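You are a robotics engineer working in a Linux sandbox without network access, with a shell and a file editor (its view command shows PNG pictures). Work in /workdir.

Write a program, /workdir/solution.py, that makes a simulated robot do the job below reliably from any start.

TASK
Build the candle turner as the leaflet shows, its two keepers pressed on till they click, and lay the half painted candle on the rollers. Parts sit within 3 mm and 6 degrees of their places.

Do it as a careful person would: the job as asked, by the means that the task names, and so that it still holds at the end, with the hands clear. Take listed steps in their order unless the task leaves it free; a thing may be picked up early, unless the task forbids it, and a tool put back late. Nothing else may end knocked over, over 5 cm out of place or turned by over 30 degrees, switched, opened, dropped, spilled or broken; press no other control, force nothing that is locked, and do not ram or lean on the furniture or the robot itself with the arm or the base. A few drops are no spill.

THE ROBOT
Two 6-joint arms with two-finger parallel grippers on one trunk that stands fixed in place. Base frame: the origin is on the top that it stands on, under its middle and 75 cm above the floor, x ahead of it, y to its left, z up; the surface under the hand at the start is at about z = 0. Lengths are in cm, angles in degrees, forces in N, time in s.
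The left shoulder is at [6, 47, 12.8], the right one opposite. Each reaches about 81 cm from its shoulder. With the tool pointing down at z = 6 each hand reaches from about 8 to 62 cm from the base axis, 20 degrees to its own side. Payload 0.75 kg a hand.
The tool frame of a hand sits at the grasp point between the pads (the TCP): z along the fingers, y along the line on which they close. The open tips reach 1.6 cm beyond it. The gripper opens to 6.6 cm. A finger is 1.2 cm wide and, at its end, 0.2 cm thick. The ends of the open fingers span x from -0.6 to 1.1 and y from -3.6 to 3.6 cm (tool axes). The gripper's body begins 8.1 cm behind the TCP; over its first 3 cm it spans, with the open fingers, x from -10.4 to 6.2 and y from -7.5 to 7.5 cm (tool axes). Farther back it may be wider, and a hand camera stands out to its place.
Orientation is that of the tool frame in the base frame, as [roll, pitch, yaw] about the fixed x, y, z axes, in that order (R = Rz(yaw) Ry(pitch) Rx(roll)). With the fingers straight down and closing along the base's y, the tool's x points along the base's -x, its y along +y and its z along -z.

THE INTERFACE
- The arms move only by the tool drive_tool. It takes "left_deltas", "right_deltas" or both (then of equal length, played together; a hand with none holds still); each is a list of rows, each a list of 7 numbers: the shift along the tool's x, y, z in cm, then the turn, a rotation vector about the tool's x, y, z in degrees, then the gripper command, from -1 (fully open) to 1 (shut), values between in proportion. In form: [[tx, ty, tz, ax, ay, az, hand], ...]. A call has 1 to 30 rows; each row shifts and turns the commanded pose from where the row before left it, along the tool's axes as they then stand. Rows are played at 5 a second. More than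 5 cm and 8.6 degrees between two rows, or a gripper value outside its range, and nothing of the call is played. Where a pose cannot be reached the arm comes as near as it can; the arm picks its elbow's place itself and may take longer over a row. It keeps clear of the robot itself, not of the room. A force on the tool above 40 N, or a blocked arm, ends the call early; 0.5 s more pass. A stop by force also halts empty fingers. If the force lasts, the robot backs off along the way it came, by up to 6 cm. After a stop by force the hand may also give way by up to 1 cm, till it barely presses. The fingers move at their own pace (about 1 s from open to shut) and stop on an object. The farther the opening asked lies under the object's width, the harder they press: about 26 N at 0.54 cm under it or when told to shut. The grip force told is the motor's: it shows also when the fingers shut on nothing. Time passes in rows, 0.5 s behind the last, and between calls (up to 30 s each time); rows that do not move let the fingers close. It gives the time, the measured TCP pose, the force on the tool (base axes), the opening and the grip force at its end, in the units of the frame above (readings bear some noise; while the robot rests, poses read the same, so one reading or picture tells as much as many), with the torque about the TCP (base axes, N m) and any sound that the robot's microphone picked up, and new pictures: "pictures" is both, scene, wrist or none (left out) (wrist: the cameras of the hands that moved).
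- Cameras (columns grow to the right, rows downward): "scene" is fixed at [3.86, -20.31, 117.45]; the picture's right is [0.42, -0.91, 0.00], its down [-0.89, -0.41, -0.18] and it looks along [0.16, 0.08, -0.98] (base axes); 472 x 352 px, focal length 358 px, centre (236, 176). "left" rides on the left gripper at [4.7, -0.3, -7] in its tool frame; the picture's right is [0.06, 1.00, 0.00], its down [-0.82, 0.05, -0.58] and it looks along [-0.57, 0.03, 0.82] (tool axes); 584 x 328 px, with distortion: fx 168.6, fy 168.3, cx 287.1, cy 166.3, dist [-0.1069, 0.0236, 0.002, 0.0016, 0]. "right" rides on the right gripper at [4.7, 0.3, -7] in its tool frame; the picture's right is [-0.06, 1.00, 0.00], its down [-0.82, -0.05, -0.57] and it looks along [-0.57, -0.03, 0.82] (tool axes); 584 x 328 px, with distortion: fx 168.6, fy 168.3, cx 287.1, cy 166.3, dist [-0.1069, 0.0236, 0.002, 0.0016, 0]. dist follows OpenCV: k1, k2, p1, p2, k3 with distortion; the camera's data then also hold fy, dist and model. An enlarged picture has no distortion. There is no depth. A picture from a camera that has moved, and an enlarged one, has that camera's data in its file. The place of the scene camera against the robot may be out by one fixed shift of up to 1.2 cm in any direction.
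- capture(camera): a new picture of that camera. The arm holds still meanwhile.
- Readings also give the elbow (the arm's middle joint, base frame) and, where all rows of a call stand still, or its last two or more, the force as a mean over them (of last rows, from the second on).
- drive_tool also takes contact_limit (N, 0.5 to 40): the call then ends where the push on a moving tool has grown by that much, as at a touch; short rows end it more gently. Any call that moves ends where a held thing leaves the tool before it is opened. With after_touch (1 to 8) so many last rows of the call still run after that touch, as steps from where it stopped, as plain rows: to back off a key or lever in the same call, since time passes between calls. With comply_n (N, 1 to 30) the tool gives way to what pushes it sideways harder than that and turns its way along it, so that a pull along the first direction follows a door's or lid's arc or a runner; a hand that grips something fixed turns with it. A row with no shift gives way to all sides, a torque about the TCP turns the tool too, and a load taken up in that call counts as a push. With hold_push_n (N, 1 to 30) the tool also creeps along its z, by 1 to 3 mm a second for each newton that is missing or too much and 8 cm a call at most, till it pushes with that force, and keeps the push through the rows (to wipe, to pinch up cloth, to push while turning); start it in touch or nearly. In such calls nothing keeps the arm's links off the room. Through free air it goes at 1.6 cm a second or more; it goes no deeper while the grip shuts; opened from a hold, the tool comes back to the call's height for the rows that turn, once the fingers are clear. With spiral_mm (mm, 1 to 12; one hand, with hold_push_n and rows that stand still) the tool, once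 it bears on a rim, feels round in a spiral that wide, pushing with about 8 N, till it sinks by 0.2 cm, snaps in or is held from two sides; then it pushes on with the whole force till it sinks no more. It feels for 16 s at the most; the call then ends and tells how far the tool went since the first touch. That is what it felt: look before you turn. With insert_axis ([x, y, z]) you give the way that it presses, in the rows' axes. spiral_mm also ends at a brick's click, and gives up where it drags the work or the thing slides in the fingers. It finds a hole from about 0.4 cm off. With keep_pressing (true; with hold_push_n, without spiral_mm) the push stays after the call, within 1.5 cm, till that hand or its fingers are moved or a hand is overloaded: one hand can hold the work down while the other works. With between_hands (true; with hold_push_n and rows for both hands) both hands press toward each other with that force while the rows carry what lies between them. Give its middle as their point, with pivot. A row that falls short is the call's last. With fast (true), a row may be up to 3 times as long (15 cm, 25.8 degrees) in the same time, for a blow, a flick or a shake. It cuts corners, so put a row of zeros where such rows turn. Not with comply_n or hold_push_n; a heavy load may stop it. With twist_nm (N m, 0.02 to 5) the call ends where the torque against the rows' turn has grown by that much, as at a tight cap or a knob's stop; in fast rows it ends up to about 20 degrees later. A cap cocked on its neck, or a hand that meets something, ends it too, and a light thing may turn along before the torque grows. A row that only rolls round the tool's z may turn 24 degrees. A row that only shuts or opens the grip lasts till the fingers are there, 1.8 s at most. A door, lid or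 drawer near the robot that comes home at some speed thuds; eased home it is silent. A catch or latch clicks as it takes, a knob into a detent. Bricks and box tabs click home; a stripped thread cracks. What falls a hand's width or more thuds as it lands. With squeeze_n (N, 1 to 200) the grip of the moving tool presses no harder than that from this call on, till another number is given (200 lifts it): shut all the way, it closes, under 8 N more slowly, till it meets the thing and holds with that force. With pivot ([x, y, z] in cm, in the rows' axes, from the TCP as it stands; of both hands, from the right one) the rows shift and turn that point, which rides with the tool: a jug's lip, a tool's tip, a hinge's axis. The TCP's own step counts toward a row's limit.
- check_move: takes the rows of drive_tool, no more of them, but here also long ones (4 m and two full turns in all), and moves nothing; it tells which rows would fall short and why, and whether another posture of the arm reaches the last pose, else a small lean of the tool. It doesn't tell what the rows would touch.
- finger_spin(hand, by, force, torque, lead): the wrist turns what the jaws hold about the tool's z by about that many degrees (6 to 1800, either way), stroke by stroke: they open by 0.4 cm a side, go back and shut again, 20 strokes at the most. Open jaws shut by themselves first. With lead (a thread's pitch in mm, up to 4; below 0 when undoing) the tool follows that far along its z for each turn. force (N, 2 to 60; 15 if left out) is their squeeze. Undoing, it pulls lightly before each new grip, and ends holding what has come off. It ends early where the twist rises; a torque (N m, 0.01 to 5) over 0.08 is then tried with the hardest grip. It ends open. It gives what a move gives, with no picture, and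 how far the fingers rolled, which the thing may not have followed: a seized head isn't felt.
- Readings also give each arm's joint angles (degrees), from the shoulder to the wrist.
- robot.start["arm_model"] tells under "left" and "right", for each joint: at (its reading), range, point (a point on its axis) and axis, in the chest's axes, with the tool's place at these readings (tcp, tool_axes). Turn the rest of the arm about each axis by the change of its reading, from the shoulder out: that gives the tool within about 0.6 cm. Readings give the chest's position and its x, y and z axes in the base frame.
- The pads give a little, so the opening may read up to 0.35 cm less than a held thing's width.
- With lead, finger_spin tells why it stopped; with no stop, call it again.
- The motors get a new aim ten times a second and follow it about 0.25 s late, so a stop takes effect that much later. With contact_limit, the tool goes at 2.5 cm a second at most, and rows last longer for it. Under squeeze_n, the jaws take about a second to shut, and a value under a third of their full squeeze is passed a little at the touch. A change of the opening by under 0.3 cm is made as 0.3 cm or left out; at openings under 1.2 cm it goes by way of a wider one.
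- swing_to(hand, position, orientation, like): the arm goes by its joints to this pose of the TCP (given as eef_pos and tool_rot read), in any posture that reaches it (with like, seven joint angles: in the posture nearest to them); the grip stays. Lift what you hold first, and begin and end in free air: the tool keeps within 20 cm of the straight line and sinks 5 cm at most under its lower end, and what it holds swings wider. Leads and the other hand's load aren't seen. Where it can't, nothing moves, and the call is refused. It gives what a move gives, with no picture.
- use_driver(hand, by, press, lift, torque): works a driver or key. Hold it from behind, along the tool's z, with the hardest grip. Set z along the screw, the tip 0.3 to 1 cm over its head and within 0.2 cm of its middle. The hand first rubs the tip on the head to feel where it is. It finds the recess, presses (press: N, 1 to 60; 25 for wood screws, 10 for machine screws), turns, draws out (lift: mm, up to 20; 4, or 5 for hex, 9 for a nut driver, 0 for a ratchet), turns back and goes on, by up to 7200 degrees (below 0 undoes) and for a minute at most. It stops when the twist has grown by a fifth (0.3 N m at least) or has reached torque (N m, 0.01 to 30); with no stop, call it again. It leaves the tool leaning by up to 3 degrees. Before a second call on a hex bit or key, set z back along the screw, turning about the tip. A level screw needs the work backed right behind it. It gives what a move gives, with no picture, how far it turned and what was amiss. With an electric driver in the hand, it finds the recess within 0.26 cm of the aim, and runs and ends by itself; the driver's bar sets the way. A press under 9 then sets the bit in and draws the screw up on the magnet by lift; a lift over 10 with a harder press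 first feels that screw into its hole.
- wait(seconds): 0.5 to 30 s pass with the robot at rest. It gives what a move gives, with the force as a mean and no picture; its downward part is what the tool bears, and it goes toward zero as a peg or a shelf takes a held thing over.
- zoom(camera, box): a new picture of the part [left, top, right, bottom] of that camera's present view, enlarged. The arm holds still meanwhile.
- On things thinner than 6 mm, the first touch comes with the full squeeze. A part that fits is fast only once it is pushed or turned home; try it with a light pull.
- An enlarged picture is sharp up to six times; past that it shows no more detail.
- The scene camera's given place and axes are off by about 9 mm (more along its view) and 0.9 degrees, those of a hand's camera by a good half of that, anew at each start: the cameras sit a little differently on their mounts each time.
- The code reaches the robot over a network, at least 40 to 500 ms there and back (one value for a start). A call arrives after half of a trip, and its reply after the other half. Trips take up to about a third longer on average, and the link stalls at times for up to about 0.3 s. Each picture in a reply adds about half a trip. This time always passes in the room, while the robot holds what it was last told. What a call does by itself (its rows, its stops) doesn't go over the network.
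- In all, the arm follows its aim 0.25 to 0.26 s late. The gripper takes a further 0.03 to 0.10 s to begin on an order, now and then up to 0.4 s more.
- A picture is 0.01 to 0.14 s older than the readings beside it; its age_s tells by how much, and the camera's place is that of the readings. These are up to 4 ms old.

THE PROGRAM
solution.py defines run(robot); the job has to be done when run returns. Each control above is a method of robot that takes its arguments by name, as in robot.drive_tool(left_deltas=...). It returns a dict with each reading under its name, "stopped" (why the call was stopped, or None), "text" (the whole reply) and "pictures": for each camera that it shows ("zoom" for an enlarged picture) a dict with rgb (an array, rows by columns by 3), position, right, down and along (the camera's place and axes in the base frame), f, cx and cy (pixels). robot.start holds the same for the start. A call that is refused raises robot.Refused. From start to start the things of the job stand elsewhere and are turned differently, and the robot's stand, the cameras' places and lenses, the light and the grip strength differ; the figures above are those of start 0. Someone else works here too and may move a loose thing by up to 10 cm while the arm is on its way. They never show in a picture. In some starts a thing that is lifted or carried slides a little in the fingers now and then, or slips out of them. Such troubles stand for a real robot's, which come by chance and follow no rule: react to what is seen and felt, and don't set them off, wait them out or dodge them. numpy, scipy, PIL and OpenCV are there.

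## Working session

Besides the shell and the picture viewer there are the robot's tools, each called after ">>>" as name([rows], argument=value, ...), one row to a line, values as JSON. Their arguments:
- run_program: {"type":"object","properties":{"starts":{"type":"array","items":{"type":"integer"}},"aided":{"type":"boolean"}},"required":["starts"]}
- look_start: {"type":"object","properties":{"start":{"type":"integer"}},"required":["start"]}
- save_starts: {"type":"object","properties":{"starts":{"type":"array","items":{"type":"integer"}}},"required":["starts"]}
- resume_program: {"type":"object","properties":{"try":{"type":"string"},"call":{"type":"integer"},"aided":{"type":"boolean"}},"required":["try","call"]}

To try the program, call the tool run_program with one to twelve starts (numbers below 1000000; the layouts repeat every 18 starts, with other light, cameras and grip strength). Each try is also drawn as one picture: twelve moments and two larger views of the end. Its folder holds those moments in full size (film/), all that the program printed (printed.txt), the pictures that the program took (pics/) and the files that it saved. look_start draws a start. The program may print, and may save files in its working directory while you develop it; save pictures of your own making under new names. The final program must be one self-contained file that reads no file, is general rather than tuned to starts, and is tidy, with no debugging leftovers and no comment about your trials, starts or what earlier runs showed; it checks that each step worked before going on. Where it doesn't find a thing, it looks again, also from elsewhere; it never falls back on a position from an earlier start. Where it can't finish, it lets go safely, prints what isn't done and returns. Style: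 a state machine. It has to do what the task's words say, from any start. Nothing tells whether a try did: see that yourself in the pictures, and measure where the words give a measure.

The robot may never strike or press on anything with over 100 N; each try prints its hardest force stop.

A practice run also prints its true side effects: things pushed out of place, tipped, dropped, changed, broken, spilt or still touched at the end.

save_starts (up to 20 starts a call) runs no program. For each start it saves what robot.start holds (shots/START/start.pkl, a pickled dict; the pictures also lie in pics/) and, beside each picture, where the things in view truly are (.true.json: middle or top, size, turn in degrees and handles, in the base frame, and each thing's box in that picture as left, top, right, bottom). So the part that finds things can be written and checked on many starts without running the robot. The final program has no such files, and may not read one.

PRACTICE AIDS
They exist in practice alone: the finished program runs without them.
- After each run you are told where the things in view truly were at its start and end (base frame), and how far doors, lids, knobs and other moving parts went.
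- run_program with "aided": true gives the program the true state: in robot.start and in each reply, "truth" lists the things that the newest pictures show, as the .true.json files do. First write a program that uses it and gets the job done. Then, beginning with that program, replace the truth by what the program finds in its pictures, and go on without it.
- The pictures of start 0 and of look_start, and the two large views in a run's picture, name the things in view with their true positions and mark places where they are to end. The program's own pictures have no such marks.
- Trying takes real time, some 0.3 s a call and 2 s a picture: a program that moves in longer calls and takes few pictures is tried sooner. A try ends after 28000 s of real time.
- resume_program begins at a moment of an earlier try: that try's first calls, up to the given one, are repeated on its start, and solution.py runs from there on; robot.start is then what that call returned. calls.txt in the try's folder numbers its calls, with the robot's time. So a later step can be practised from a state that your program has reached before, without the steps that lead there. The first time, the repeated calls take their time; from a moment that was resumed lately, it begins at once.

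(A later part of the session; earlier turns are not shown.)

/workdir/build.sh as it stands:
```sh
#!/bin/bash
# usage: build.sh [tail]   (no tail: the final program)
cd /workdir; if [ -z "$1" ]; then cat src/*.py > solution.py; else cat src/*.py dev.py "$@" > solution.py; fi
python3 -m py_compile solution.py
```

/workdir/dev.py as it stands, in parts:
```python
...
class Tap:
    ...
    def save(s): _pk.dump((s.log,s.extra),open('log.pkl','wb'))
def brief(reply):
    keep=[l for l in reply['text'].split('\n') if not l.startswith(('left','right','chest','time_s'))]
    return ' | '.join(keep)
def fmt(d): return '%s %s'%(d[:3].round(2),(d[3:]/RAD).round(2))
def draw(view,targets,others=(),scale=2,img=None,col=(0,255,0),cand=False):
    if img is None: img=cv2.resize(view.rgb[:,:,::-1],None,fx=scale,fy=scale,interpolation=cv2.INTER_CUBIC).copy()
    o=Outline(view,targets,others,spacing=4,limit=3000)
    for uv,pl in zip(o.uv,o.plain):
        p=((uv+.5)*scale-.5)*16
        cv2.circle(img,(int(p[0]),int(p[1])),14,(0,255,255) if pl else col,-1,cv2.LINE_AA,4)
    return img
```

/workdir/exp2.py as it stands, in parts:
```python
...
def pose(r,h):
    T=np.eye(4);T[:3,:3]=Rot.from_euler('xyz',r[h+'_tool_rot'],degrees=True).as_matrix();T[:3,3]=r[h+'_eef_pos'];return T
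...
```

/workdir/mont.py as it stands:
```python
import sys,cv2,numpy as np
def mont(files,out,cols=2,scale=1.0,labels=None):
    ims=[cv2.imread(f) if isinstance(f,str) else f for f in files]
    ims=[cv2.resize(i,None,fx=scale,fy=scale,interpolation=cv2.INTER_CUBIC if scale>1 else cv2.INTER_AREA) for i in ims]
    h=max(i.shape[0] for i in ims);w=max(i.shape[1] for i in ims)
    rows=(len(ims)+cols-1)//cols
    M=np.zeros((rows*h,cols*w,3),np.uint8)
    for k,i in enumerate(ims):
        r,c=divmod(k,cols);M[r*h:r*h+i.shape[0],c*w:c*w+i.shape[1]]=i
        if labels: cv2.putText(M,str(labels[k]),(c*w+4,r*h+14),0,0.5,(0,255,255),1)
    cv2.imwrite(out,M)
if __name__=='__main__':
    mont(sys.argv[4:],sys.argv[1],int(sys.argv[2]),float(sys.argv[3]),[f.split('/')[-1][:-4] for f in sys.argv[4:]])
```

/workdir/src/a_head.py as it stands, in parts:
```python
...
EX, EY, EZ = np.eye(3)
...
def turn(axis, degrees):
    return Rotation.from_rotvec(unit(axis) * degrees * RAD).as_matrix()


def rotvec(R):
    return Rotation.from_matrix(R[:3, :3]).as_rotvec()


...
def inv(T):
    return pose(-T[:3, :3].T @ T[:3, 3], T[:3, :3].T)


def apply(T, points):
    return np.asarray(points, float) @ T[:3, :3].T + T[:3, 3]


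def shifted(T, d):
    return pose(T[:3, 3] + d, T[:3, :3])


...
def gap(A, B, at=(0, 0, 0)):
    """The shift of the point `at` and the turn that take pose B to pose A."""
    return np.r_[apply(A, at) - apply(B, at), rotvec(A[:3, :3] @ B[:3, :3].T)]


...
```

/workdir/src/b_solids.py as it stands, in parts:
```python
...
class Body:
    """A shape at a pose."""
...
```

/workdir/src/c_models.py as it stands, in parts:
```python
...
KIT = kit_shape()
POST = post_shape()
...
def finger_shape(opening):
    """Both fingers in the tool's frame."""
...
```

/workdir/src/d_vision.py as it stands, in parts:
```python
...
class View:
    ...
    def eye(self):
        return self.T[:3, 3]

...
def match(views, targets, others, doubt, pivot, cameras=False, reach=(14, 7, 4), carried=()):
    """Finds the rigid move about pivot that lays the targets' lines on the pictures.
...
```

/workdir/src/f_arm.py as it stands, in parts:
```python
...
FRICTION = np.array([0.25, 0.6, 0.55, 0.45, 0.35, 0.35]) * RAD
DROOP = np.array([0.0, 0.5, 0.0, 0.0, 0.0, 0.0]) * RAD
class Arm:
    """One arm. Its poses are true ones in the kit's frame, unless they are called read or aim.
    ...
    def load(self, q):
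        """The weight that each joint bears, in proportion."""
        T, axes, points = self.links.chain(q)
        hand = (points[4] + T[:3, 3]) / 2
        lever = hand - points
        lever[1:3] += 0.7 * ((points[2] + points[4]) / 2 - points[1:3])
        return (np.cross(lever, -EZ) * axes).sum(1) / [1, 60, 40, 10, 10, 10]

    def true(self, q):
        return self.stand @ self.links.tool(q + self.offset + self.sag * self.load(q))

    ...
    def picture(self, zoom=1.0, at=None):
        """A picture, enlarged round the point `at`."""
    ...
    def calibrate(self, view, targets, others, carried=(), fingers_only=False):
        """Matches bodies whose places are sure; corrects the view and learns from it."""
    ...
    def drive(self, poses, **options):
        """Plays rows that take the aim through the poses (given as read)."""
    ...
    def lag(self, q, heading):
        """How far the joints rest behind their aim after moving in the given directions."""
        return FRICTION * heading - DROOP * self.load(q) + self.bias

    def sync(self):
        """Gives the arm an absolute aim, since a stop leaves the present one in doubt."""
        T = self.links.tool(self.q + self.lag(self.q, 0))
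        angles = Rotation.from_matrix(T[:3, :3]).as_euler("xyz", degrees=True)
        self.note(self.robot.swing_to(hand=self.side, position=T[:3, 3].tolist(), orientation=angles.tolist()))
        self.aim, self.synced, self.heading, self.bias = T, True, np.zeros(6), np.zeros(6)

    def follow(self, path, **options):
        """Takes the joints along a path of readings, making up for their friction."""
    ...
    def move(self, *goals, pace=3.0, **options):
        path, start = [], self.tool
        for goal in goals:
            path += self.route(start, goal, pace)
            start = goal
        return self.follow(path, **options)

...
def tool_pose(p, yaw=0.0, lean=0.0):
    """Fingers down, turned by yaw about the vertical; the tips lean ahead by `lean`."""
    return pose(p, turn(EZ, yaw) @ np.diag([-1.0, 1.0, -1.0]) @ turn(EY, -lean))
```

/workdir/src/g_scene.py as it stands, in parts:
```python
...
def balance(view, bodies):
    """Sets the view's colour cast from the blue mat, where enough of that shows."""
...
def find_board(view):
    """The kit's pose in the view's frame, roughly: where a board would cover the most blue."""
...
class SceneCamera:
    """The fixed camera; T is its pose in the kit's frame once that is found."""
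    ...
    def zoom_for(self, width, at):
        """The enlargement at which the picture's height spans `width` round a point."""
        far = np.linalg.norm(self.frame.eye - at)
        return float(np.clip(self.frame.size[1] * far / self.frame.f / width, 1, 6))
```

```bash
cd /workdir; cat src/f_arm.py src/g_scene.py dev.py exp3.py
```

```text
# ----------------------------------------------------------------------------- an arm

OPEN = 6.6
FRICTION = np.array([0.25, 0.6, 0.55, 0.45, 0.35, 0.35]) * RAD
DROOP = np.array([0.0, 0.5, 0.0, 0.0, 0.0, 0.0]) * RAD


class Arm:
    """One arm. Its poses are true ones in the kit's frame, unless they are called read or aim.

    What lies between the readings and the truth (the camera's mount, the joints' offsets and
    sag, the stand's place) is learnt from pictures with a Kalman filter.
    """

    def __init__(self, robot, side):
        self.robot, self.side = robot, side
        start = robot.start
        self.links = Linkage(start["arm_model"][side], np.array(start["chest position"]))
        self.note(start)
        self.frame = start["pictures"][side]
        self.given_mount = inv(self.read) @ camera_pose(self.frame)
        self.mount, self.stand = self.given_mount.copy(), np.eye(4)
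        self.offset, self.sag = np.zeros(6), np.zeros(6)
        self.doubt = np.diag(np.r_[[0.4] * 3, [0.5 * RAD] * 3, np.array([1, 1, 1, 2.5, 2.5, 2.5]) * RAD,
                                   1.0, 1.0, 0.3, np.array([0.3, 0.3, 0.7, 0.01, 0.4, 0.4, 0.6, 0.6, 0.01]) * RAD] ** 2)
        self.drift = np.diag(np.r_[[0] * 6, [0.03 * RAD] * 6, [0.015] * 3, [0] * 9] ** 2)
        self.aim, self.synced = self.read.copy(), False
        self.heading, self.bias = np.zeros(6), np.zeros(6)
        self.jaw = OPEN
        self.cast = np.zeros(3)

    def note(self, reply):
        s = self.side
        R = Rotation.from_euler("xyz", reply[s + "_tool_rot"], degrees=True).as_matrix()
        self.read = pose(reply[s + "_eef_pos"], R)
        self.opening, self.force = reply[s + "_gripper_width"], np.array(reply[s + "_contact_force"])
        self.reply = reply
        return reply

    # ---- from readings to the truth and back

    def load(self, q):
        """The weight that each joint bears, in proportion."""
        T, axes, points = self.links.chain(q)
        hand = (points[4] + T[:3, 3]) / 2
        lever = hand - points
        lever[1:3] += 0.7 * ((points[2] + points[4]) / 2 - points[1:3])
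        return (np.cross(lever, -EZ) * axes).sum(1) / [1, 60, 40, 10, 10, 10]

    def true(self, q):
        return self.stand @ self.links.tool(q + self.offset + self.sag * self.load(q))

    def joints_for(self, T):
        q = self.links.joints(inv(self.stand) @ T) - self.offset
        return q - self.sag * self.load(q)

    def margin(self, T):
        return self.links.margin(inv(self.stand) @ T)

    @property
    def q(self):
        return self.links.joints(self.read)

    @property
    def tool(self):
        return self.true(self.q)

    @property
    def shoulder(self):
        return apply(self.stand, self.links.shoulder)

    @property
    def fingers(self):
        return Body(finger_shape(self.opening), self.tool)

    def sensitivity(self, fingers_only=False):
        """How the camera's pose changes with each thing that is learnt."""
        q, T = self.q, self.tool
        eye, R = apply(T, self.mount[:3, 3]), T[:3, :3]
        _, axes, points = self.links.chain(q + self.offset)
        axes, points = axes @ self.stand[:3, :3].T, apply(self.stand, points)
        joints = np.r_[np.cross(axes, eye - points).T, axes.T]
        stand = np.eye(6)
        stand[:3, 3:] = np.cross(np.eye(3), eye - self.shoulder).T
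        rest = np.c_[joints, stand, joints * self.load(q)]
        return np.c_[np.kron(np.eye(2), R), rest * (not fingers_only)]

    def learn(self, J, spread, correction, covariance):
        gain = self.doubt @ J.T @ np.linalg.inv(spread)
        step = gain @ correction
        self.doubt = self.doubt - gain @ (spread - covariance) @ gain.T + self.drift
        self.mount = nudged(self.mount, step[:6], self.mount[:3, 3])
        self.offset, self.sag = self.offset + step[6:12], self.sag + step[18:]
        self.stand = nudged(self.stand, step[12:18], self.shoulder)

    # ---- pictures

    def picture(self, zoom=1.0, at=None):
        """A picture, enlarged round the point `at`."""
        p = self.frame
        size = np.array(p["rgb"].shape[1::-1], float)
        middle = size / 2
        if at is not None:
            d = apply(inv(self.tool @ self.mount), at)
            xy = np.clip(d[:2] / max(d[2], 1.0), -1.5, 1.5)
            middle = [p["cx"], p["cy"]] + p["f"] * xy * (1 - 0.08 * min(xy @ xy, 2))
        half = size / zoom / 2
        middle = np.clip(middle, half, size - half)
        box = [int(round(v)) for v in (*(middle - half), *(middle + half))]
        picture = self.robot.zoom(camera=self.side, box=box)["pictures"]["zoom"]
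        self.read = camera_pose(picture) @ inv(self.given_mount)
        view = View(picture, self.tool @ self.mount)
        view.cast = self.cast
        return view

    def calibrate(self, view, targets, others, carried=(), fingers_only=False):
        """Matches bodies whose places are sure; corrects the view and learns from it."""
        J = self.sensitivity(fingers_only)
        noise = np.r_[[0.035] * 3, [0.1 * RAD] * 3] * (0.3 if fingers_only else 1)
        spread = J @ self.doubt @ J.T + np.diag(noise ** 2)
        sigma = np.sqrt(np.diag(spread))
        pixels = 2.5 * view.f * (sigma[3:].max() + sigma[:3].max() / 15)
        reach = [r for r in (50, 24, 14) if r < 2 * pixels] + [8, 4]
        fit = match([view], targets, others, spread, view.eye, True, reach, carried)
        if fit.found > 0.45 and fit.count > 25:
            T = inv(fit.move) @ view.T
            self.learn(J, spread, gap(T, view.T), fit.covariance)
            view.T = self.tool @ self.mount if fingers_only else T
        return fit

    # ---- moves

    def drive(self, poses, **options):
        """Plays rows that take the aim through the poses (given as read)."""
        hand = float(np.clip(1 - 2 * self.jaw / OPEN, -1, 1))
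        rows = []
        for T in poses:
            d = gap(T, self.aim)
            n = int(max(np.linalg.norm(d[:3]) / 4.8, np.linalg.norm(d[3:]) / RAD / 8.3)) + 1
            start = self.aim
            for i in range(n):
                goal = blend(start, T, (i + 1) / n)
                step = inv(self.aim) @ goal
                rows.append([*map(float, step[:3, 3]), *map(float, rotvec(step) / RAD), hand])
                self.aim = goal
        for i in range(0, len(rows), 30):
            reply = self.note(self.robot.drive_tool(**{self.side + "_deltas": rows[i:i + 30]}, **options))
            if reply["stopped"]:
                break
        if reply["stopped"] or "hold_push_n" in options or np.linalg.norm(gap(self.aim, self.read)[:3]) > 2.8:
            self.aim, self.synced = self.links.tool(self.q + self.lag(self.q, 0)), False
        return reply

    def lag(self, q, heading):
        """How far the joints rest behind their aim after moving in the given directions."""
        return FRICTION * heading - DROOP * self.load(q) + self.bias

    def sync(self):
        """Gives the arm an absolute aim, since a stop leaves the present one in doubt."""
        T = self.links.tool(self.q + self.lag(self.q, 0))
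        angles = Rotation.from_matrix(T[:3, :3]).as_euler("xyz", degrees=True)
        self.note(self.robot.swing_to(hand=self.side, position=T[:3, 3].tolist(), orientation=angles.tolist()))
        self.aim, self.synced, self.heading, self.bias = T, True, np.zeros(6), np.zeros(6)

    def follow(self, path, **options):
        """Takes the joints along a path of readings, making up for their friction."""
        before = last = self.q
        aims = []
        for q in path:
            self.heading = np.clip(self.heading + (q - last) / (0.04 * RAD), -1, 1)
            aims.append(self.links.tool(q + self.lag(q, self.heading)))
            last = q
        return self.drive(aims, **options)

    def route(self, start, goal, pace):
        """Readings from one pose to another: straight if it is near, else round by the joints."""
        q0, q1 = self.joints_for(start), self.joints_for(goal)
        d = gap(goal, start)
        near = np.linalg.norm(d[:3]) < 16 and np.linalg.norm(d[3:]) < 20 * RAD
        length = max(np.linalg.norm(d[:3]), np.linalg.norm(d[3:]) / RAD / 2, np.abs(q1 - q0).max() / RAD / 2.5)
        n = int(length / pace * 1.2) + 1 + (length > pace)
        t = np.arange(1, n + 1) / n
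        t = t - 0.12 * np.sin(2 * np.pi * t) * (np.abs(t - 0.5) * 2) ** 0.5
        if near:
            return [self.joints_for(blend(start, goal, s)) for s in t]
        poses = [self.true(q0 + (q1 - q0) * s) for s in t]
        for T, s in zip(poses, t):
            T[2, 3] = max(T[2, 3], start[2, 3] + d[2] * s)
        return [self.joints_for(T) for T in poses]

    def move(self, *goals, pace=3.0, **options):
        path, start = [], self.tool
        for goal in goals:
            path += self.route(start, goal, pace)
            start = goal
        return self.follow(path, **options)

    def grip(self, opening, rows=2, **options):
        self.jaw = min(opening, OPEN)
        return self.drive([self.aim] * rows, **options)


def tool_pose(p, yaw=0.0, lean=0.0):
    """Fingers down, turned by yaw about the vertical; the tips lean ahead by `lean`."""
    return pose(p, turn(EZ, yaw) @ np.diag([-1.0, 1.0, -1.0]) @ turn(EY, -lean))


# ----------------------------------------------------------------------------- the scene camera


def pixel_grid(view, step):
    u, v = np.meshgrid(np.arange(step / 2, view.size[0], step), np.arange(step / 2, view.size[1], step))
    return np.c_[u.ravel(), v.ravel()], u.shape


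def balance(view, bodies):
    """Sets the view's colour cast from the blue mat, where enough of that shows."""
    pixels, _ = pixel_grid(view, 16)
    on_mat = trace(bodies, view.eye, view.rays(pixels))[2] == MATERIAL["mat"]
    tone = tones(view.colours(pixels[on_mat])) - TONE[MATERIAL["mat"]]
    tone = tone[(np.abs(tone[:, 1:]) < 0.16).all(1) & (np.abs(tone[:, 0]) < 0.7)]
    if len(tone) > 30:
        view.cast = np.median(tone, axis=0) * [0.6, 1, 1]
    return view.cast


def find_board(view):
    """The kit's pose in the view's frame, roughly: where a board would cover the most blue."""
    x, y = np.meshgrid(np.arange(-10, 90, 0.5), np.arange(-85, 85, 0.5), indexing="ij")
    pixels = view.project(np.stack([x, y, np.full_like(x, BOARD_TOP)], -1).reshape(-1, 3))[0]
    tone = tones(view.colours(pixels))
    blue = (np.abs(tone - TONE[MATERIAL["mat"]]) < [0.6, 0.16, 0.16]).all(1)
    bare = (tone[:, 1] > 0.12) & (tone[:, 2] > 0.15)
    vote = ((blue - 1.0 * bare) * view.shows(pixels)).reshape(x.shape).astype(np.float32)
    best = (-np.inf, None)
    for yaw in range(-20, 21, 2):
        stamp = np.zeros((171, 171), np.float32)
        cv2.fillConvexPoly(stamp, np.int32(np.round(cv2.boxPoints(((85, 85), (152, 68), -yaw)))), 1.0)
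        score = cv2.filter2D(vote, -1, stamp, borderType=cv2.BORDER_CONSTANT)
        i = np.unravel_index(score.argmax(), score.shape)
        if score[i] > best[0]:
            best = (score[i], pose((x[i], y[i], 0), turn(EZ, yaw)) @ pose((-np.mean(BOARD_X), 0, 0)))
    return best[1]


class SceneCamera:
    """The fixed camera; T is its pose in the kit's frame once that is found."""

    def __init__(self, robot):
        self.robot = robot
        self.frame = View(robot.start["pictures"]["scene"])
        self.given, self.cast = self.frame.T.copy(), np.zeros(3)

    def picture(self, zoom=1.0, at=(0, 0, 0)):
        half = self.frame.size / zoom / 2
        middle = np.clip(self.frame.project(at)[0][0], half, self.frame.size - half)
        box = [int(round(v)) for v in (*(middle - half), *(middle + half))]
        view = View(self.robot.zoom(camera="scene", box=box)["pictures"]["zoom"], self.frame.T)
        view.cast = self.cast
        return view

    def zoom_for(self, width, at):
        """The enlargement at which the picture's height spans `width` round a point."""
        far = np.linalg.norm(self.frame.eye - at)
        return float(np.clip(self.frame.size[1] * far / self.frame.f / width, 1, 6))


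# ---- dev only
import pickle as _pk, time as _time
np.set_printoptions(suppress=True,linewidth=200,precision=2)
class Tap:
    def __init__(s,robot):
        s._r=robot;s.start=robot.start;s.Refused=robot.Refused;s.log=[('start',{},s._strip(robot.start))];s.extra=[];s.t=0
    def _strip(s,r):
        r=dict(r);r['pictures']={k:{a:b for a,b in p.items() if a!='rgb'} for k,p in r.get('pictures',{}).items()};return r
    def __getattr__(s,name):
        f=getattr(s._r,name)
        def call(**k):
            try: r=f(**k)
            except s.Refused as e:
                s.log.append((name,k,str(e)));raise
            s.log.append((name,k,s._strip(r)));s.t=r.get('time_s',s.t);return r
        return call
    def save(s): _pk.dump((s.log,s.extra),open('log.pkl','wb'))
def brief(reply):
    keep=[l for l in reply['text'].split('\n') if not l.startswith(('left','right','chest','time_s'))]
    return ' | '.join(keep)
def fmt(d): return '%s %s'%(d[:3].round(2),(d[3:]/RAD).round(2))
def draw(view,targets,others=(),scale=2,img=None,col=(0,255,0),cand=False):
    if img is None: img=cv2.resize(view.rgb[:,:,::-1],None,fx=scale,fy=scale,interpolation=cv2.INTER_CUBIC).copy()
    o=Outline(view,targets,others,spacing=4,limit=3000)
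    for uv,pl in zip(o.uv,o.plain):
        p=((uv+.5)*scale-.5)*16
        cv2.circle(img,(int(p[0]),int(p[1])),14,(0,255,255) if pl else col,-1,cv2.LINE_AA,4)
    return img
def boot(robot):
    arms={s:Arm(robot,s) for s in('left','right')}
    scene=SceneCamera(robot)
    for s,a in arms.items():
        a.sync();a.move(tool_pose([30,47 if s=='left' else -47,24]))
    v=scene.picture();K=find_board(v)
    W=[Body(KIT,np.eye(4)),Body(POST,pose([5,-17.5,.9])),Body(POST,pose([5,17.5,.9]))]
    scene.frame.T=v.T=inv(K)@scene.given;scene.cast=balance(v,W)
    f=match([v],W,[],[1.5,1.5,.5,.5*RAD,.5*RAD,2*RAD],np.zeros(3),True,(14,7,4));scene.frame.T=inv(f.move)@v.T
    vs=[scene.picture(scene.zoom_for(42,np.array(p)),p) for p in([0,-22,1],[0,0,1],[0,22,1])]
    f=match(vs,W,[],[.5,.5,.5,.5*RAD,.5*RAD,1*RAD],np.zeros(3),True,(10,6,4));scene.frame.T=inv(f.move)@vs[0].T
    K2=scene.given@inv(scene.frame.T);print('kit',K[:3,3],K2[:3,3],rotvec(K2)/RAD,f.found,scene.cast)
    K=pose([*K2[:2,3],0],turn(EZ,rotvec(K2)[2]/RAD))
    for a in arms.values(): a.stand=inv(K)
    return arms,scene,W
def look(a,W,zoom,at,tag=''):
    v=a.picture(zoom,at);a.cast=balance(v,W);T=v.T
    f=a.calibrate(v,W,[],[a.fingers]);print(tag,'cal %.2f %d'%(f.found,f.count),fmt(gap(v.T,T)));return v,f
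def main(robot):
    arms,scene,W=boot(robot)
    rng=np.random.default_rng(int(abs(robot.start['right_eef_pos'][0])*100))
    for s,sg in(('right',-1),('left',1)):
        a=arms[s];home=a.tool
        for i in range(22 if s=='right' else 10):
            while 1:
                T=tool_pose([rng.uniform(-10,6),rng.uniform(-18,18) if sg<0 else rng.uniform(5,22),rng.uniform(14,17)],rng.uniform(-20,100)*-sg,rng.uniform(-5,35))
                if a.margin(T)>5:break
            for G in [T]+([shifted(T,[*rng.uniform(-.3,.3,2),-2])] if i%2 else []):
                q0=a.q;r=a.move(G,pace=3 if G is T else .6)
                robot.extra.append(dict(side=s,q0=q0,q=a.q,aim=a.links.joints(a.aim),head=a.heading.copy(),load=a.load(a.q),goal=a.joints_for(G)))
                print(s,'move',fmt(gap(a.tool,G)),brief(r))
            if i==0:
                v=a.picture(1.6,a.tool[:3,3]);T=a.mount;f=a.calibrate(v,[a.fingers],[],fingers_only=True);print('fingers',f.found,f.count,fmt(gap(a.mount,T)))
            if i%2==0 or i<4:
                v,f=look(a,W,1.3,apply(a.tool,[2,0,8]))
                robot.extra.append(dict(side=s,cam=v.T,q=a.q,cov=f.covariance,found=f.found))
        print(s,'offs',a.offset/RAD,'sag',a.sag/RAD,'stand',inv(a.stand)[:3,3],rotvec(a.stand)/RAD)
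        a.move(home)
def run(robot):
    t=Tap(robot)
    try: main(t)
    finally: t.save()
```

```bash
cd /workdir; cat > tmp/lag.py <<'E'
import pickle,numpy as np
np.set_printoptions(suppress=True,linewidth=200,precision=2)
RAD=np.pi/180
for s in (1,4,14):
    log,ex=pickle.load(open(f'runs/007_start{s}/log.pkl','rb'))
    for side in('right','left'):
        E=[e for e in ex if e['side']==side and 'aim' in e]
        L=np.array([e['aim']-e['q'] for e in E])/RAD
        H=np.array([e['head'] for e in E]);W=np.array([e['load'] for e in E])
        print(s,side,len(E))
        for j in range(6):
            A=np.c_[H[:,j],W[:,j],np.ones(len(E))]
            c=np.linalg.lstsq(A,L[:,j],rcond=None)[0]
            A2=A[:,:2];c2=np.linalg.lstsq(A2,L[:,j],rcond=None)[0]
            print('  j',j,c,'res %.2f'%np.std(L[:,j]-A@c),c2,'res %.2f'%np.std(L[:,j]-A2@c2),'load %.2f+-%.2f'%(W[:,j].mean(),W[:,j].std()))
E
python3 tmp/lag.py
```

```text
1 right 33
  j 0 [0.17 0.   0.  ] res 0.09 [0.17 0.  ] res 0.09 load 0.00+-0.00
  j 1 [ 0.68 -0.88  0.04] res 0.20 [ 0.68 -0.84] res 0.20 load 1.03+-0.22
  j 2 [ 0.54  0.75 -1.22] res 0.27 [ 0.53 -0.43] res 0.28 load 1.03+-0.04
  j 3 [ 0.09 -0.98 -0.04] res 0.19 [ 0.09 -0.91] res 0.19 load -0.04+-0.15
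  j 4 [ 0.32 -0.32 -0.08] res 0.25 [ 0.32 -0.55] res 0.26 load 0.22+-0.18
  j 5 [ 0.2   0.   -0.03] res 0.26 [0.2 0. ] res 0.26 load -0.00+-0.00
1 left 15
  j 0 [ 0.14  0.   -0.05] res 0.07 [0.14 0.  ] res 0.07 load 0.00+-0.00
  j 1 [ 0.71 -1.25  0.48] res 0.26 [ 0.7  -0.87] res 0.26 load 1.23+-0.14
  j 2 [ 0.42  0.43 -0.69] res 0.22 [ 0.43 -0.22] res 0.22 load 1.06+-0.03
  j 3 [ 0.06 -0.66  0.04] res 0.10 [ 0.06 -0.69] res 0.10 load -0.02+-0.20
  j 4 [ 0.31  0.27 -0.17] res 0.18 [ 0.23 -0.48] res 0.18 load 0.25+-0.12
  j 5 [ 0.13  0.   -0.06] res 0.18 [0.12 0.  ] res 0.18 load 0.00+-0.00
4 right 33
  j 0 [ 0.14  0.   -0.01] res 0.09 [0.14 0.  ] res 0.09 load 0.00+-0.00
  j 1 [ 0.65 -0.79 -0.01] res 0.18 [ 0.65 -0.81] res 0.18 load 1.04+-0.23
  j 2 [ 0.42  0.01 -0.62] res 0.25 [ 0.42 -0.59] res 0.25 load 1.03+-0.03
  j 3 [ 0.14 -0.47 -0.06] res 0.17 [ 0.14 -0.39] res 0.17 load -0.03+-0.16
  j 4 [ 0.23 -0.29  0.07] res 0.23 [ 0.24 -0.05] res 0.24 load 0.20+-0.16
  j 5 [ 0.19  0.   -0.01] res 0.22 [0.19 0.  ] res 0.22 load -0.00+-0.00
4 left 15
  j 0 [0.13 0.   0.05] res 0.08 [0.13 0.  ] res 0.08 load 0.00+-0.00
  j 1 [ 0.72  0.18 -1.23] res 0.20 [ 0.74 -0.8 ] res 0.21 load 1.26+-0.08
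  j 2 [ 0.5  -1.78  1.37] res 0.12 [ 0.47 -0.5 ] res 0.13 load 1.08+-0.04
  j 3 [ 0.25 -0.31 -0.1 ] res 0.22 [ 0.17 -0.8 ] res 0.23 load 0.09+-0.18
  j 4 [ 0.18 -0.31  0.02] res 0.14 [ 0.19 -0.24] res 0.14 load 0.30+-0.17
  j 5 [ 0.19 -0.    0.1 ] res 0.27 [ 0.2 -0. ] res 0.27 load -0.00+-0.00
14 right 33
  j 0 [ 0.18  0.   -0.02] res 0.11 [0.18 0.  ] res 0.11 load 0.00+-0.00
  j 1 [ 0.7  -0.7  -0.11] res 0.23 [ 0.71 -0.79] res 0.23 load 1.09+-0.19
  j 2 [ 0.52  2.49 -3.12] res 0.28 [ 0.52 -0.51] res 0.30 load 1.04+-0.04
  j 3 [ 0.14 -0.85  0.03] res 0.13 [ 0.14 -0.87] res 0.14 load 0.00+-0.16
  j 4 [ 0.22 -0.68  0.03] res 0.26 [ 0.22 -0.59] res 0.26 load 0.20+-0.18
  j 5 [ 0.18  0.   -0.08] res 0.19 [0.16 0.  ] res 0.19 load -0.00+-0.00
14 left 15
  j 0 [0.11 0.   0.08] res 0.10 [0.1 0. ] res 0.10 load 0.00+-0.00
  j 1 [ 0.77 -0.37 -0.57] res 0.15 [ 0.8  -0.87] res 0.16 load 1.16+-0.11
  j 2 [ 0.4  -3.13  2.72] res 0.24 [ 0.37 -0.49] res 0.26 load 1.03+-0.04
  j 3 [ 0.22 -0.21 -0.03] res 0.15 [ 0.23 -0.14] res 0.15 load -0.15+-0.21
  j 4 [ 0.24  0.49 -0.06] res 0.18 [0.24 0.33] res 0.19 load 0.16+-0.19
  j 5 [0.11 0.   0.12] res 0.18 [0.11 0.  ] res 0.18 load 0.00+-0.00
```

```bash
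cd /workdir; ls shots/0 shots/0/pics; python3 -c "
import json
d=json.load(open('shots/0/pics/000_scene.true.json'))
print(json.dumps(d)[:3500])"; ls runs; cat runs/007_start1/printed.txt | tail -30
```

```text
shots/0:
pics
start.pkl

shots/0/pics:
000_left.json
000_left.png
000_left.true.json
000_right.json
000_right.png
000_right.true.json
000_scene.json
000_scene.png
000_scene.true.json
{"time_s": 0.0, "things": [{"name": "end post", "centre": [38.0, 1.0, 4.4], "size": [1.4, 5.6, 6.9], "yaw": -90.0, "tilt": 0, "foot_top_z": [0.9, 7.8], "box": [215, 109, 227, 131]}, {"name": "end post", "centre": [38.0, -34.0, 4.4], "size": [1.4, 5.6, 6.9], "yaw": -90.0, "tilt": 0, "foot_top_z": [0.9, 7.8], "box": [313, 153, 328, 174]}, {"name": "plain roller", "centre": [29.0, 7.5, 3.0], "size": [1.8, 1.8, 18.8], "yaw": -180.0, "tilt": 90, "foot_top_z": [2.1, 4.0], "box": [166, 125, 218, 149]}, {"name": "drive roller", "centre": [23.0, 7.1, 3.0], "size": [2.8, 2.8, 20.6], "yaw": 2.0, "tilt": 90, "foot_top_z": [1.6, 4.4], "box": [157, 140, 215, 170]}, {"name": "hand rest", "centre": [12.1, -28.9, 1.5], "size": [14.0, 2.2, 3.0], "yaw": -79.0, "tilt": 0, "foot_top_z": [0.0, 3.0], "box": [250, 223, 295, 240]}, {"name": "half painted candle", "centre": [29.0, -41.1, 2.8], "size": [2.2, 2.2, 14.2], "yaw": 0.0, "tilt": 90, "foot_top_z": [1.6, 4.0], "box": [307, 186, 350, 208]}, {"name": "lacquer pot", "centre": [11.4, -6.9, 1.8], "size": [3.2, 3.2, 3.6], "yaw": -60.0, "tilt": 0, "foot_top_z": [0.0, 3.6], "box": [203, 198, 214, 209]}, {"name": "axle keeper", "centre": [32.5, 8.0, 1.7], "size": [1.6, 5.8, 1.6], "yaw": -8.0, "tilt": 0, "foot_top_z": [0.9, 2.5], "box": [187, 121, 204, 135]}, {"name": "axle keeper", "centre": [46.0, -47.0, 1.7], "size": [1.6, 5.8, 1.6], "yaw": -15.0, "tilt": 0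, "foot_top_z": [0.9, 2.5], "box": [355, 152, 373, 167]}, {"name": "tea towel", "centre": [37.2, 45.0, 0.3], "corners": [[25.4, 61.2, 0.1], [25.4, 28.5, 0.1], [48.2, 28.6, 0.2], [48.6, 61.7, 0.1]], "top_z": 1.6, "own_corners": [[48.6, 61.7, 0.1], [48.1, 61.5, 0.3], [48.2, 60.9, 0.4], [48.2, 60.4, 0.6]], "lies_open": 0.26, "box": [49, 32, 163, 123]}, {"name": "turner base", "centre": [33.0, -16.5, 2.6], "size": [22.4, 12.0, 3.4], "yaw": -90.0, "tilt": 0, "foot_top_z": [0.9, 4.3], "box": [225, 126, 302, 187]}]}
002_start0
003_start10
003_start15
004_start0
005_start0
006_start0
007_start1
007_start14
007_start4
right move [-0.13 -0.24 -0.43] [-0.61  0.69 -0.03] 
right move [-0.17 -0.08 -0.51] [-0.48  0.52 -0.21] 
 cal 0.81 373 [-0.01  0.02 -0.02] [0.01 0.01 0.  ]
right move [-0.26 -0.07 -0.61] [-0.91  0.74  0.11] 
right move [-0.13 -0.21 -0.34] [-0.58  0.73  0.13] 
right offs [-0.28  0.17 -0.37  0.75  1.73 -1.05] sag [ 0.    0.07 -0.12 -0.32 -0.24  0.  ] stand [ 37.7  -11.47   0.06] [ 0.1   0.1  -0.01]
left move [-0.02 -0.14 -0.47] [0.14 0.04 0.15] 
fingers 0.932690606354842 123.20000000000002 [ 0.41 -0.16 -0.36] [-0.18  0.06 -0.04]
 cal 0.55 460 [-0.41 -1.47  0.34] [-0.14 -2.82  2.16]
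left move [ 0.    0.06 -0.81] [ 0.48  1.   -0.21] 
left move [-0.04  0.22 -0.17] [0.44 0.11 0.23] 
 cal 0.65 511 [ 0.31 -0.17 -0.46] [-0.11 -0.56 -0.47]
left move [-0.09  0.12 -0.5 ] [0.79 0.26 0.09] 
 cal 0.83 428 [ 0.   -0.11 -0.18] [ 0.13 -0.23 -0.7 ]
left move [-0.06  0.11 -1.02] [0.7  0.86 0.1 ] 
left move [ 0.07  0.24 -0.23] [ 0.75 -0.1  -0.21] 
 cal 0.75 640 [ 0.01 -0.03 -0.05] [-0.08 -0.24  0.05]
left move [-0.03  0.11 -0.51] [0.71 0.03 0.1 ] 
 cal 0.63 507 [ 0.06 -0.06 -0.12] [ 0.04 -0.16 -0.01]
left move [-0.01  0.15 -1.03] [ 0.92  0.9  -0.03] 
left move [-0.21  0.05 -0.24] [ 0.3   0.27 -0.3 ] 
left move [ 0.06  0.22 -0.44] [0.82 0.27 0.24] 
 cal 0.77 530 [-0.06  0.05  0.  ] [0.38 0.23 0.13]
left move [ 0.04 -0.01 -0.53] [0.41 0.04 0.2 ] 
left move [ 0.16  0.27 -1.04] [1.16 0.58 0.17] 
left move [-0.05 -0.15 -0.64] [ 0.41  0.47 -0.31] 
 cal 0.71 630 [ 0.   -0.03 -0.09] [ 0.01  0.11 -0.01]
left move [-0.13  0.15 -0.81] [0.57 0.83 0.14] 
left move [-0.16  0.29 -0.61] [ 0.61  0.8  -0.11] 
left offs [-0.76  0.97 -0.44  3.88 -1.41 -3.13] sag [ 0.   -0.55 -0.16 -0.24  0.84 -0.  ] stand [ 39.04 -11.08   0.37] [ 0.16 -0.01 -0.29]
```

View /workdir/start0/pics/000_scene.png

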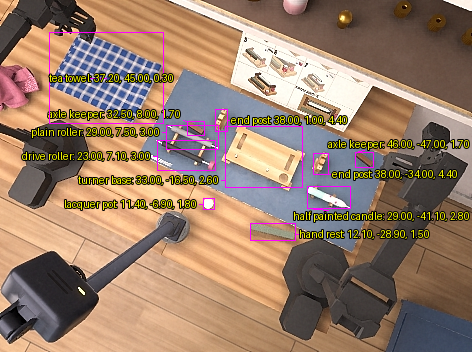

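```bash
cd /workdir; python3 - <<'E'
s=open('src/f_arm.py').read()
s=s.replace("FRICTION = np.array([0.25, 0.6, 0.55, 0.45, 0.35, 0.35]) * RAD","FRICTION = np.array([0.15, 0.7, 0.48, 0.15, 0.25, 0.17]) * RAD")
s=s.replace("DROOP = np.array([0.0, 0.5, 0.0, 0.0, 0.0, 0.0]) * RAD","DROOP = np.array([0.0, 0.83, 0.48, 0.65, 0.35, 0.0]) * RAD")
s=s.replace("""        self.heading, self.bias = np.zeros(6), np.zeros(6)
        self.jaw""","""        self.heading, self.bias = np.zeros(6), np.zeros((2, 6))
        self.jaw""")
s=s.replace("""        return FRICTION * heading - DROOP * self.load(q) + self.bias
""","""        share = (1 + heading) / 2
        return FRICTION * heading - DROOP * self.load(q) + (1 - share) * self.bias[0] + share * self.bias[1]
""")
s=s.replace("T, True, np.zeros(6), np.zeros(6)","T, True, np.zeros(6), np.zeros((2, 6))")
s=s.replace('''    def follow(self, path, **options):
        """Takes the joints along a path of readings, making up for their friction."""
        before = last = self.q
        aims = []
        for q in path:
            self.heading = np.clip(self.heading + (q - last) / (0.04 * RAD), -1, 1)
            aims.append(self.links.tool(q + self.lag(q, self.heading)))
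            last = q
        return self.drive(aims, **options)
''','''    def follow(self, path, free=True, **options):
        """Takes the joints along a path of readings, making up for their friction.

        What a move through free air falls short by is added to the next one.
        """
        last = self.q
        far = np.abs(path[-1] - last).max() > 8 * RAD
        self.bias *= 0.3 if far else 1.0
        aims = []
        for q in path:
            self.heading = np.clip(self.heading + (q - last) / (0.04 * RAD), -1, 1)
            aims.append(self.links.tool(q + self.lag(q, self.heading)))
            last = q
        reply = self.drive(aims, **options)
        if free and not reply["stopped"]:
            short = np.clip(last - self.q, -0.6 * RAD, 0.6 * RAD) * (0.5 if far else 0.9)
            self.bias += short * np.array([self.heading < -0.9, self.heading > 0.9])
            self.bias = np.clip(self.bias, -0.8 * RAD, 0.8 * RAD)
        return reply
''')
open('src/f_arm.py','w').write(s)
E
cat >> dev.py <<'E'
def boot(robot):
    arms={s:Arm(robot,s) for s in('left','right')}
    scene=SceneCamera(robot)
    for s,a in arms.items():
        a.sync();a.move(tool_pose([30,47 if s=='left' else -47,24]))
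    v=scene.picture();K=find_board(v)
    W=[Body(KIT,np.eye(4)),Body(POST,pose([5,-17.5,.9])),Body(POST,pose([5,17.5,.9]))]
    scene.frame.T=v.T=inv(K)@scene.given;scene.cast=balance(v,W)
    f=match([v],W,[],[1.5,1.5,.5,.5*RAD,.5*RAD,2*RAD],np.zeros(3),True,(14,7,4));scene.frame.T=inv(f.move)@v.T
    vs=[scene.picture(scene.zoom_for(42,np.array(p)),p) for p in([0,-22,1],[0,0,1],[0,22,1])]
    f=match(vs,W,[],[.5,.5,.5,.5*RAD,.5*RAD,1*RAD],np.zeros(3),True,(10,6,4));scene.frame.T=inv(f.move)@vs[0].T
    K2=scene.given@inv(scene.frame.T)
    K=pose([*K2[:2,3],0],turn(EZ,rotvec(K2)[2]/RAD))
    for a in arms.values(): a.stand=inv(K)
    return arms,scene,W
_n=[0]
def snap(v,targets,others=(),tag=''):
    _n[0]+=1;cv2.imwrite('ov%02d_%s.jpg'%(_n[0],tag),draw(v,targets,others,scale=1.5))
def look(a,W,zoom,at,tag='',held=()):
    v=a.picture(zoom,at);a.cast=balance(v,W);T=v.T
    f=a.calibrate(v,W,[],[a.fingers,*held]);print(tag,'cal %.2f %d'%(f.found,f.count),fmt(gap(v.T,T)));return v,f
def warm(a,W,poses):
    for i,T in enumerate(poses):
        a.move(T)
        if i==0:
            v=a.picture(1.6,a.tool[:3,3]);f=a.calibrate(v,[a.fingers],[],fingers_only=True)
        look(a,W,1.3,apply(a.tool,[2,0,8]))
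def truth(r,name):
    return [(t['centre'],t['yaw'],t['tilt']) for t in r.get('truth',[]) if name in t['name']]
def st(a,r,tag,G=None):
    print(tag,'t%.0f'%r['time_s'],'' if G is None else fmt(gap(a.tool,G)),'w%.2f'%a.opening,'F',a.force.round(0),brief(r))
def run(robot):
    t=Tap(robot)
    try: main(t)
    finally: t.save()
E
cat > exp4.py <<'E'
def inhand(a,shape,grip,W,tag,doubt=(.3,.1,.3,2*RAD,5*RAD,2*RAD),zoom=1.6,v=None):
    b=Body(shape,a.tool@grip)
    if v is None: v=a.picture(zoom,b.centre)
    tool=v.T@inv(a.mount);b=Body(shape,tool@grip);fi=Body(finger_shape(a.opening),tool)
    R=np.kron(np.eye(2),tool[:3,:3])
    f=match([v],[b],W+[fi],R@np.diag(np.square(doubt))@R.T,apply(tool,[.37,0,1.4]),reach=(24,12,6,4))
    b.T=f.move@b.T;g=inv(tool)@b.T
    print(tag,'inhand %.2f %d'%(f.found,f.count),fmt(gap(g,grip)),'sd',fmt(np.sqrt(np.diag(f.covariance))));snap(v,[b]+W,[fi],tag)
    return g
def main(robot):
    arms,scene,W=boot(robot);a=arms['right']
    warm(a,W,[tool_pose([-6,-10,15],0,10),tool_pose([-3,2,14],40,10),tool_pose([-2,-6,13],-10,-5)])
    for post,sy in((W[1],-1),):
        G=tool_pose(apply(post.T,[.37,0,6.1-2.2+1.6]))
        a.jaw=3.2
        r=a.move(shifted(G,[0,0,5]));st(a,r,'above',shifted(G,[0,0,5]))
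        v,f=look(a,W,1.3,post.centre);snap(v,W,[a.fingers],'above')
        for h in(2.5,0):
            r=a.move(shifted(G,[0,0,h]),pace=1);st(a,r,'down',shifted(G,[0,0,h]))
        r=a.grip(0,3);st(a,r,'grip',G)
        grip=inv(a.tool)@post.T;W.remove(post)
        r=a.move(shifted(G,[0,0,4]),pace=1.5);st(a,r,'lift',shifted(G,[0,0,4]))
        grip=inhand(a,POST,grip,W,'lifted')
        S=pose([1.5,8.5*sy,1.5])
        def goal(h): return shifted(S,[0,0,1.2+h])@inv(grip)
        r=a.move(goal(3));st(a,r,'over',goal(3))
        for h in(1.6,.6):
            r=a.move(goal(h),pace=.7);st(a,r,'h',goal(h))
            v,f=look(a,W,1.3,apply(S,[-1,0,2]),held=[Body(POST,a.tool@grip)])
            grip=inhand(a,POST,grip,W,'near',v=v)
        r=a.move(goal(0.1),pace=.4);st(a,r,'h',goal(0.1))
        r=a.drive([a.aim]*3,hold_push_n=10,spiral_mm=4);st(a,r,'spiral',goal(-1.2))
        v,f=look(a,W,1.3,apply(S,[-1,0,2]),held=[Body(POST,a.tool@grip)])
        grip=inhand(a,POST,grip,W,'in',v=v);print('post',fmt(gap(a.tool@grip,S)))
        r=a.grip(3,3);st(a,r,'open')
        a.move(shifted(a.tool,[0,0,6]))
        v,f=look(a,W,1.3,apply(S,[-1,0,2]));snap(v,W+[Body(POST,S)],[a.fingers],'end')
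E
./build.sh exp4.py
```

```text
(no output)
```

>>> run_program(starts=[0])

```text
start 0: the program ran to its end; ended at 50 s after 33 calls; force stops 0; side effects: none; picture: runs/008_start0/film.png
truly, at the start (base frame, cm): end post middle [38.0, 1.0, 4.4], turned -90.0 degrees; end post middle [38.0, -34.0, 4.4], turned -90.0 degrees; plain roller middle [29.0, 7.5, 3.0], turned -180.0 degrees; drive roller middle [23.0, 7.1, 3.0], turned 2.0 degrees; hand rest middle [12.1, -28.9, 1.5], turned -79.0 degrees; half painted candle middle [29.0, -41.1, 2.8], turned 0.0 degrees; lacquer pot middle [11.4, -6.9, 1.8], turned -60.0 degrees; axle keeper middle [32.5, 8.0, 1.7], turned -8.0 degrees; axle keeper middle [46.0, -47.0, 1.7], turned -15.0 degrees; tea towel middle [37.2, 45.0, 0.3], its own corners [[48.6, 61.7, 0.1], [48.1, 61.5, 0.3], [48.2, 60.9, 0.4], [48.2, 60.4, 0.6]], 26% lying open; turner base middle [33.0, -16.5, 2.6], turned -90.0 degrees
truly, at the end (base frame, cm): end post middle [38.0, 1.0, 4.4], turned -90.0 degrees; end post middle [34.6, -24.9, 5.0], turned -90.0 degrees; plain roller middle [29.0, 7.5, 3.0], turned -180.0 degrees; drive roller middle [22.9, 7.1, 3.0], turned 0.0 degrees; hand rest middle [12.1, -28.9, 1.5], turned -79.0 degrees; half painted candle middle [29.0, -41.1, 2.8], turned 0.0 degrees; lacquer pot middle [11.4, -6.9, 1.8], turned -60.0 degrees; axle keeper middle [32.5, 8.0, 1.7], turned -8.0 degrees; axle keeper middle [46.0, -47.0, 1.7], turned -15.0 degrees; turner base middle [33.0, -16.4, 2.6], turned -90.0 degrees; turner kit board middle [33.5, -16.5, 1.5], turned -90.0 degrees; tea towel middle [37.2, 45.0, 0.3], its own corners [[48.6, 61.7, 0.1], [48.1, 61.5, 0.3], [48.2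, 60.9, 0.4], [48.2, 60.4, 0.6]], 26% lying open; turner leaflet middle [62.0, -16.5, 13.3], turned -90.0 degrees
 cal 0.74 479 [-0.39 -0.67  0.06] [1.05 1.83 0.59]
 cal 0.82 534 [ 0.16 -0.08  0.02] [0.18 0.09 0.01]
 cal 0.81 412 [-0.02  0.   -0.01] [-0.08  0.07  0.07]
above t20 [-0.05  0.19 -0.03] [-0.16  0.09 -0.33] w3.20 F [ 1. -0.  4.] 
 cal 0.74 356 [-0.01 -0.02 -0.02] [-0.05 -0.07 -0.01]
down t22 [ 0.13 -0.09 -0.06] [-0.    0.36  0.22] w3.20 F [2. 0. 4.] 
down t23 [-0.09 -0.07  0.13] [ 0.19 -0.18  0.04] w3.20 F [ 2. -0.  5.] 
grip t25 [-0.15 -0.08 -0.02] [0.1  0.13 0.04] w1.31 F [-2. -1.  2.] 
lift t27 [0.08 0.11 0.  ] [-0.18  0.    0.32] w1.31 F [ 1.  1. -6.] 
lifted inhand 0.52 276 [-0.03 -0.02 -0.  ] [-0.89 -0.49 -0.2 ] sd [0.04 0.02 0.04] [0.47 0.6  0.24]
over t29 [0.06 0.18 0.  ] [-0.21  0.42  0.  ] w1.31 F [-6. -5. -2.] 
h t31 [0.03 0.04 0.02] [ 0.15  0.08 -0.11] w1.31 F [1. 1. 4.] 
 cal 0.78 226 [ 0.01 -0.02 -0.02] [-0.02 -0.04 -0.02]
near inhand 0.54 210 [-0.2   0.    0.12] [-0.05 -1.29 -0.11] sd [0.06 0.02 0.05] [0.58 0.8  0.24]
h t32 [-0.01  0.05  0.04] [ 0.01 -0.33 -0.03] w1.29 F [0. 2. 3.] 
 cal 0.78 206 [ 0.01  0.01 -0.  ] [ 0.02 -0.02 -0.02]
near inhand 0.54 210 [ 0.14  0.07 -0.06] [-0.65  0.99  0.29] sd [0.06 0.02 0.06] [0.59 0.87 0.24]
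h t34 [ 0.04 -0.15 -0.06] [-0.07  0.25 -0.1 ] w1.29 F [1. 0. 4.] 
spiral t45 [ 0.11  0.3  -0.28] [-0.85 -0.23 -0.1 ] w1.31 F [-1. -0.  2.] the right tool went since the first touch: [0.11, 0.39, -1.35] | stopped in row 3 (right hand): it sank and bears again, or is held from two sides; the commanded pose is now the measured one
 cal 0.62 166 [-0.   -0.07 -0.01] [ 0.03 -0.05 -0.01]
in inhand 0.62 217 [ 0.01 -0.15 -0.24] [ 1.9  -0.36 -0.25] sd [0.04 0.02 0.04] [0.48 0.56 0.2 ]
post [ 0.13  0.03 -0.03] [-2.75 -0.62  0.19]
open t48  w2.99 F [2. 1. 1.] 
 cal 0.73 314 [-0.04 -0.04 -0.  ] [-0.   -0.01  0.  ]
```

```bash
cd /workdir; ls runs/008_start0; python3 mont.py tmp/m.png 2 1 runs/008_start0/ov*.jpg
```

```text
calls.txt
film
film.png
log.pkl
ov01_above.jpg
ov02_lifted.jpg
ov03_near.jpg
ov04_near.jpg
ov05_in.jpg
ov06_end.jpg
pics
printed.txt
solution.py
```

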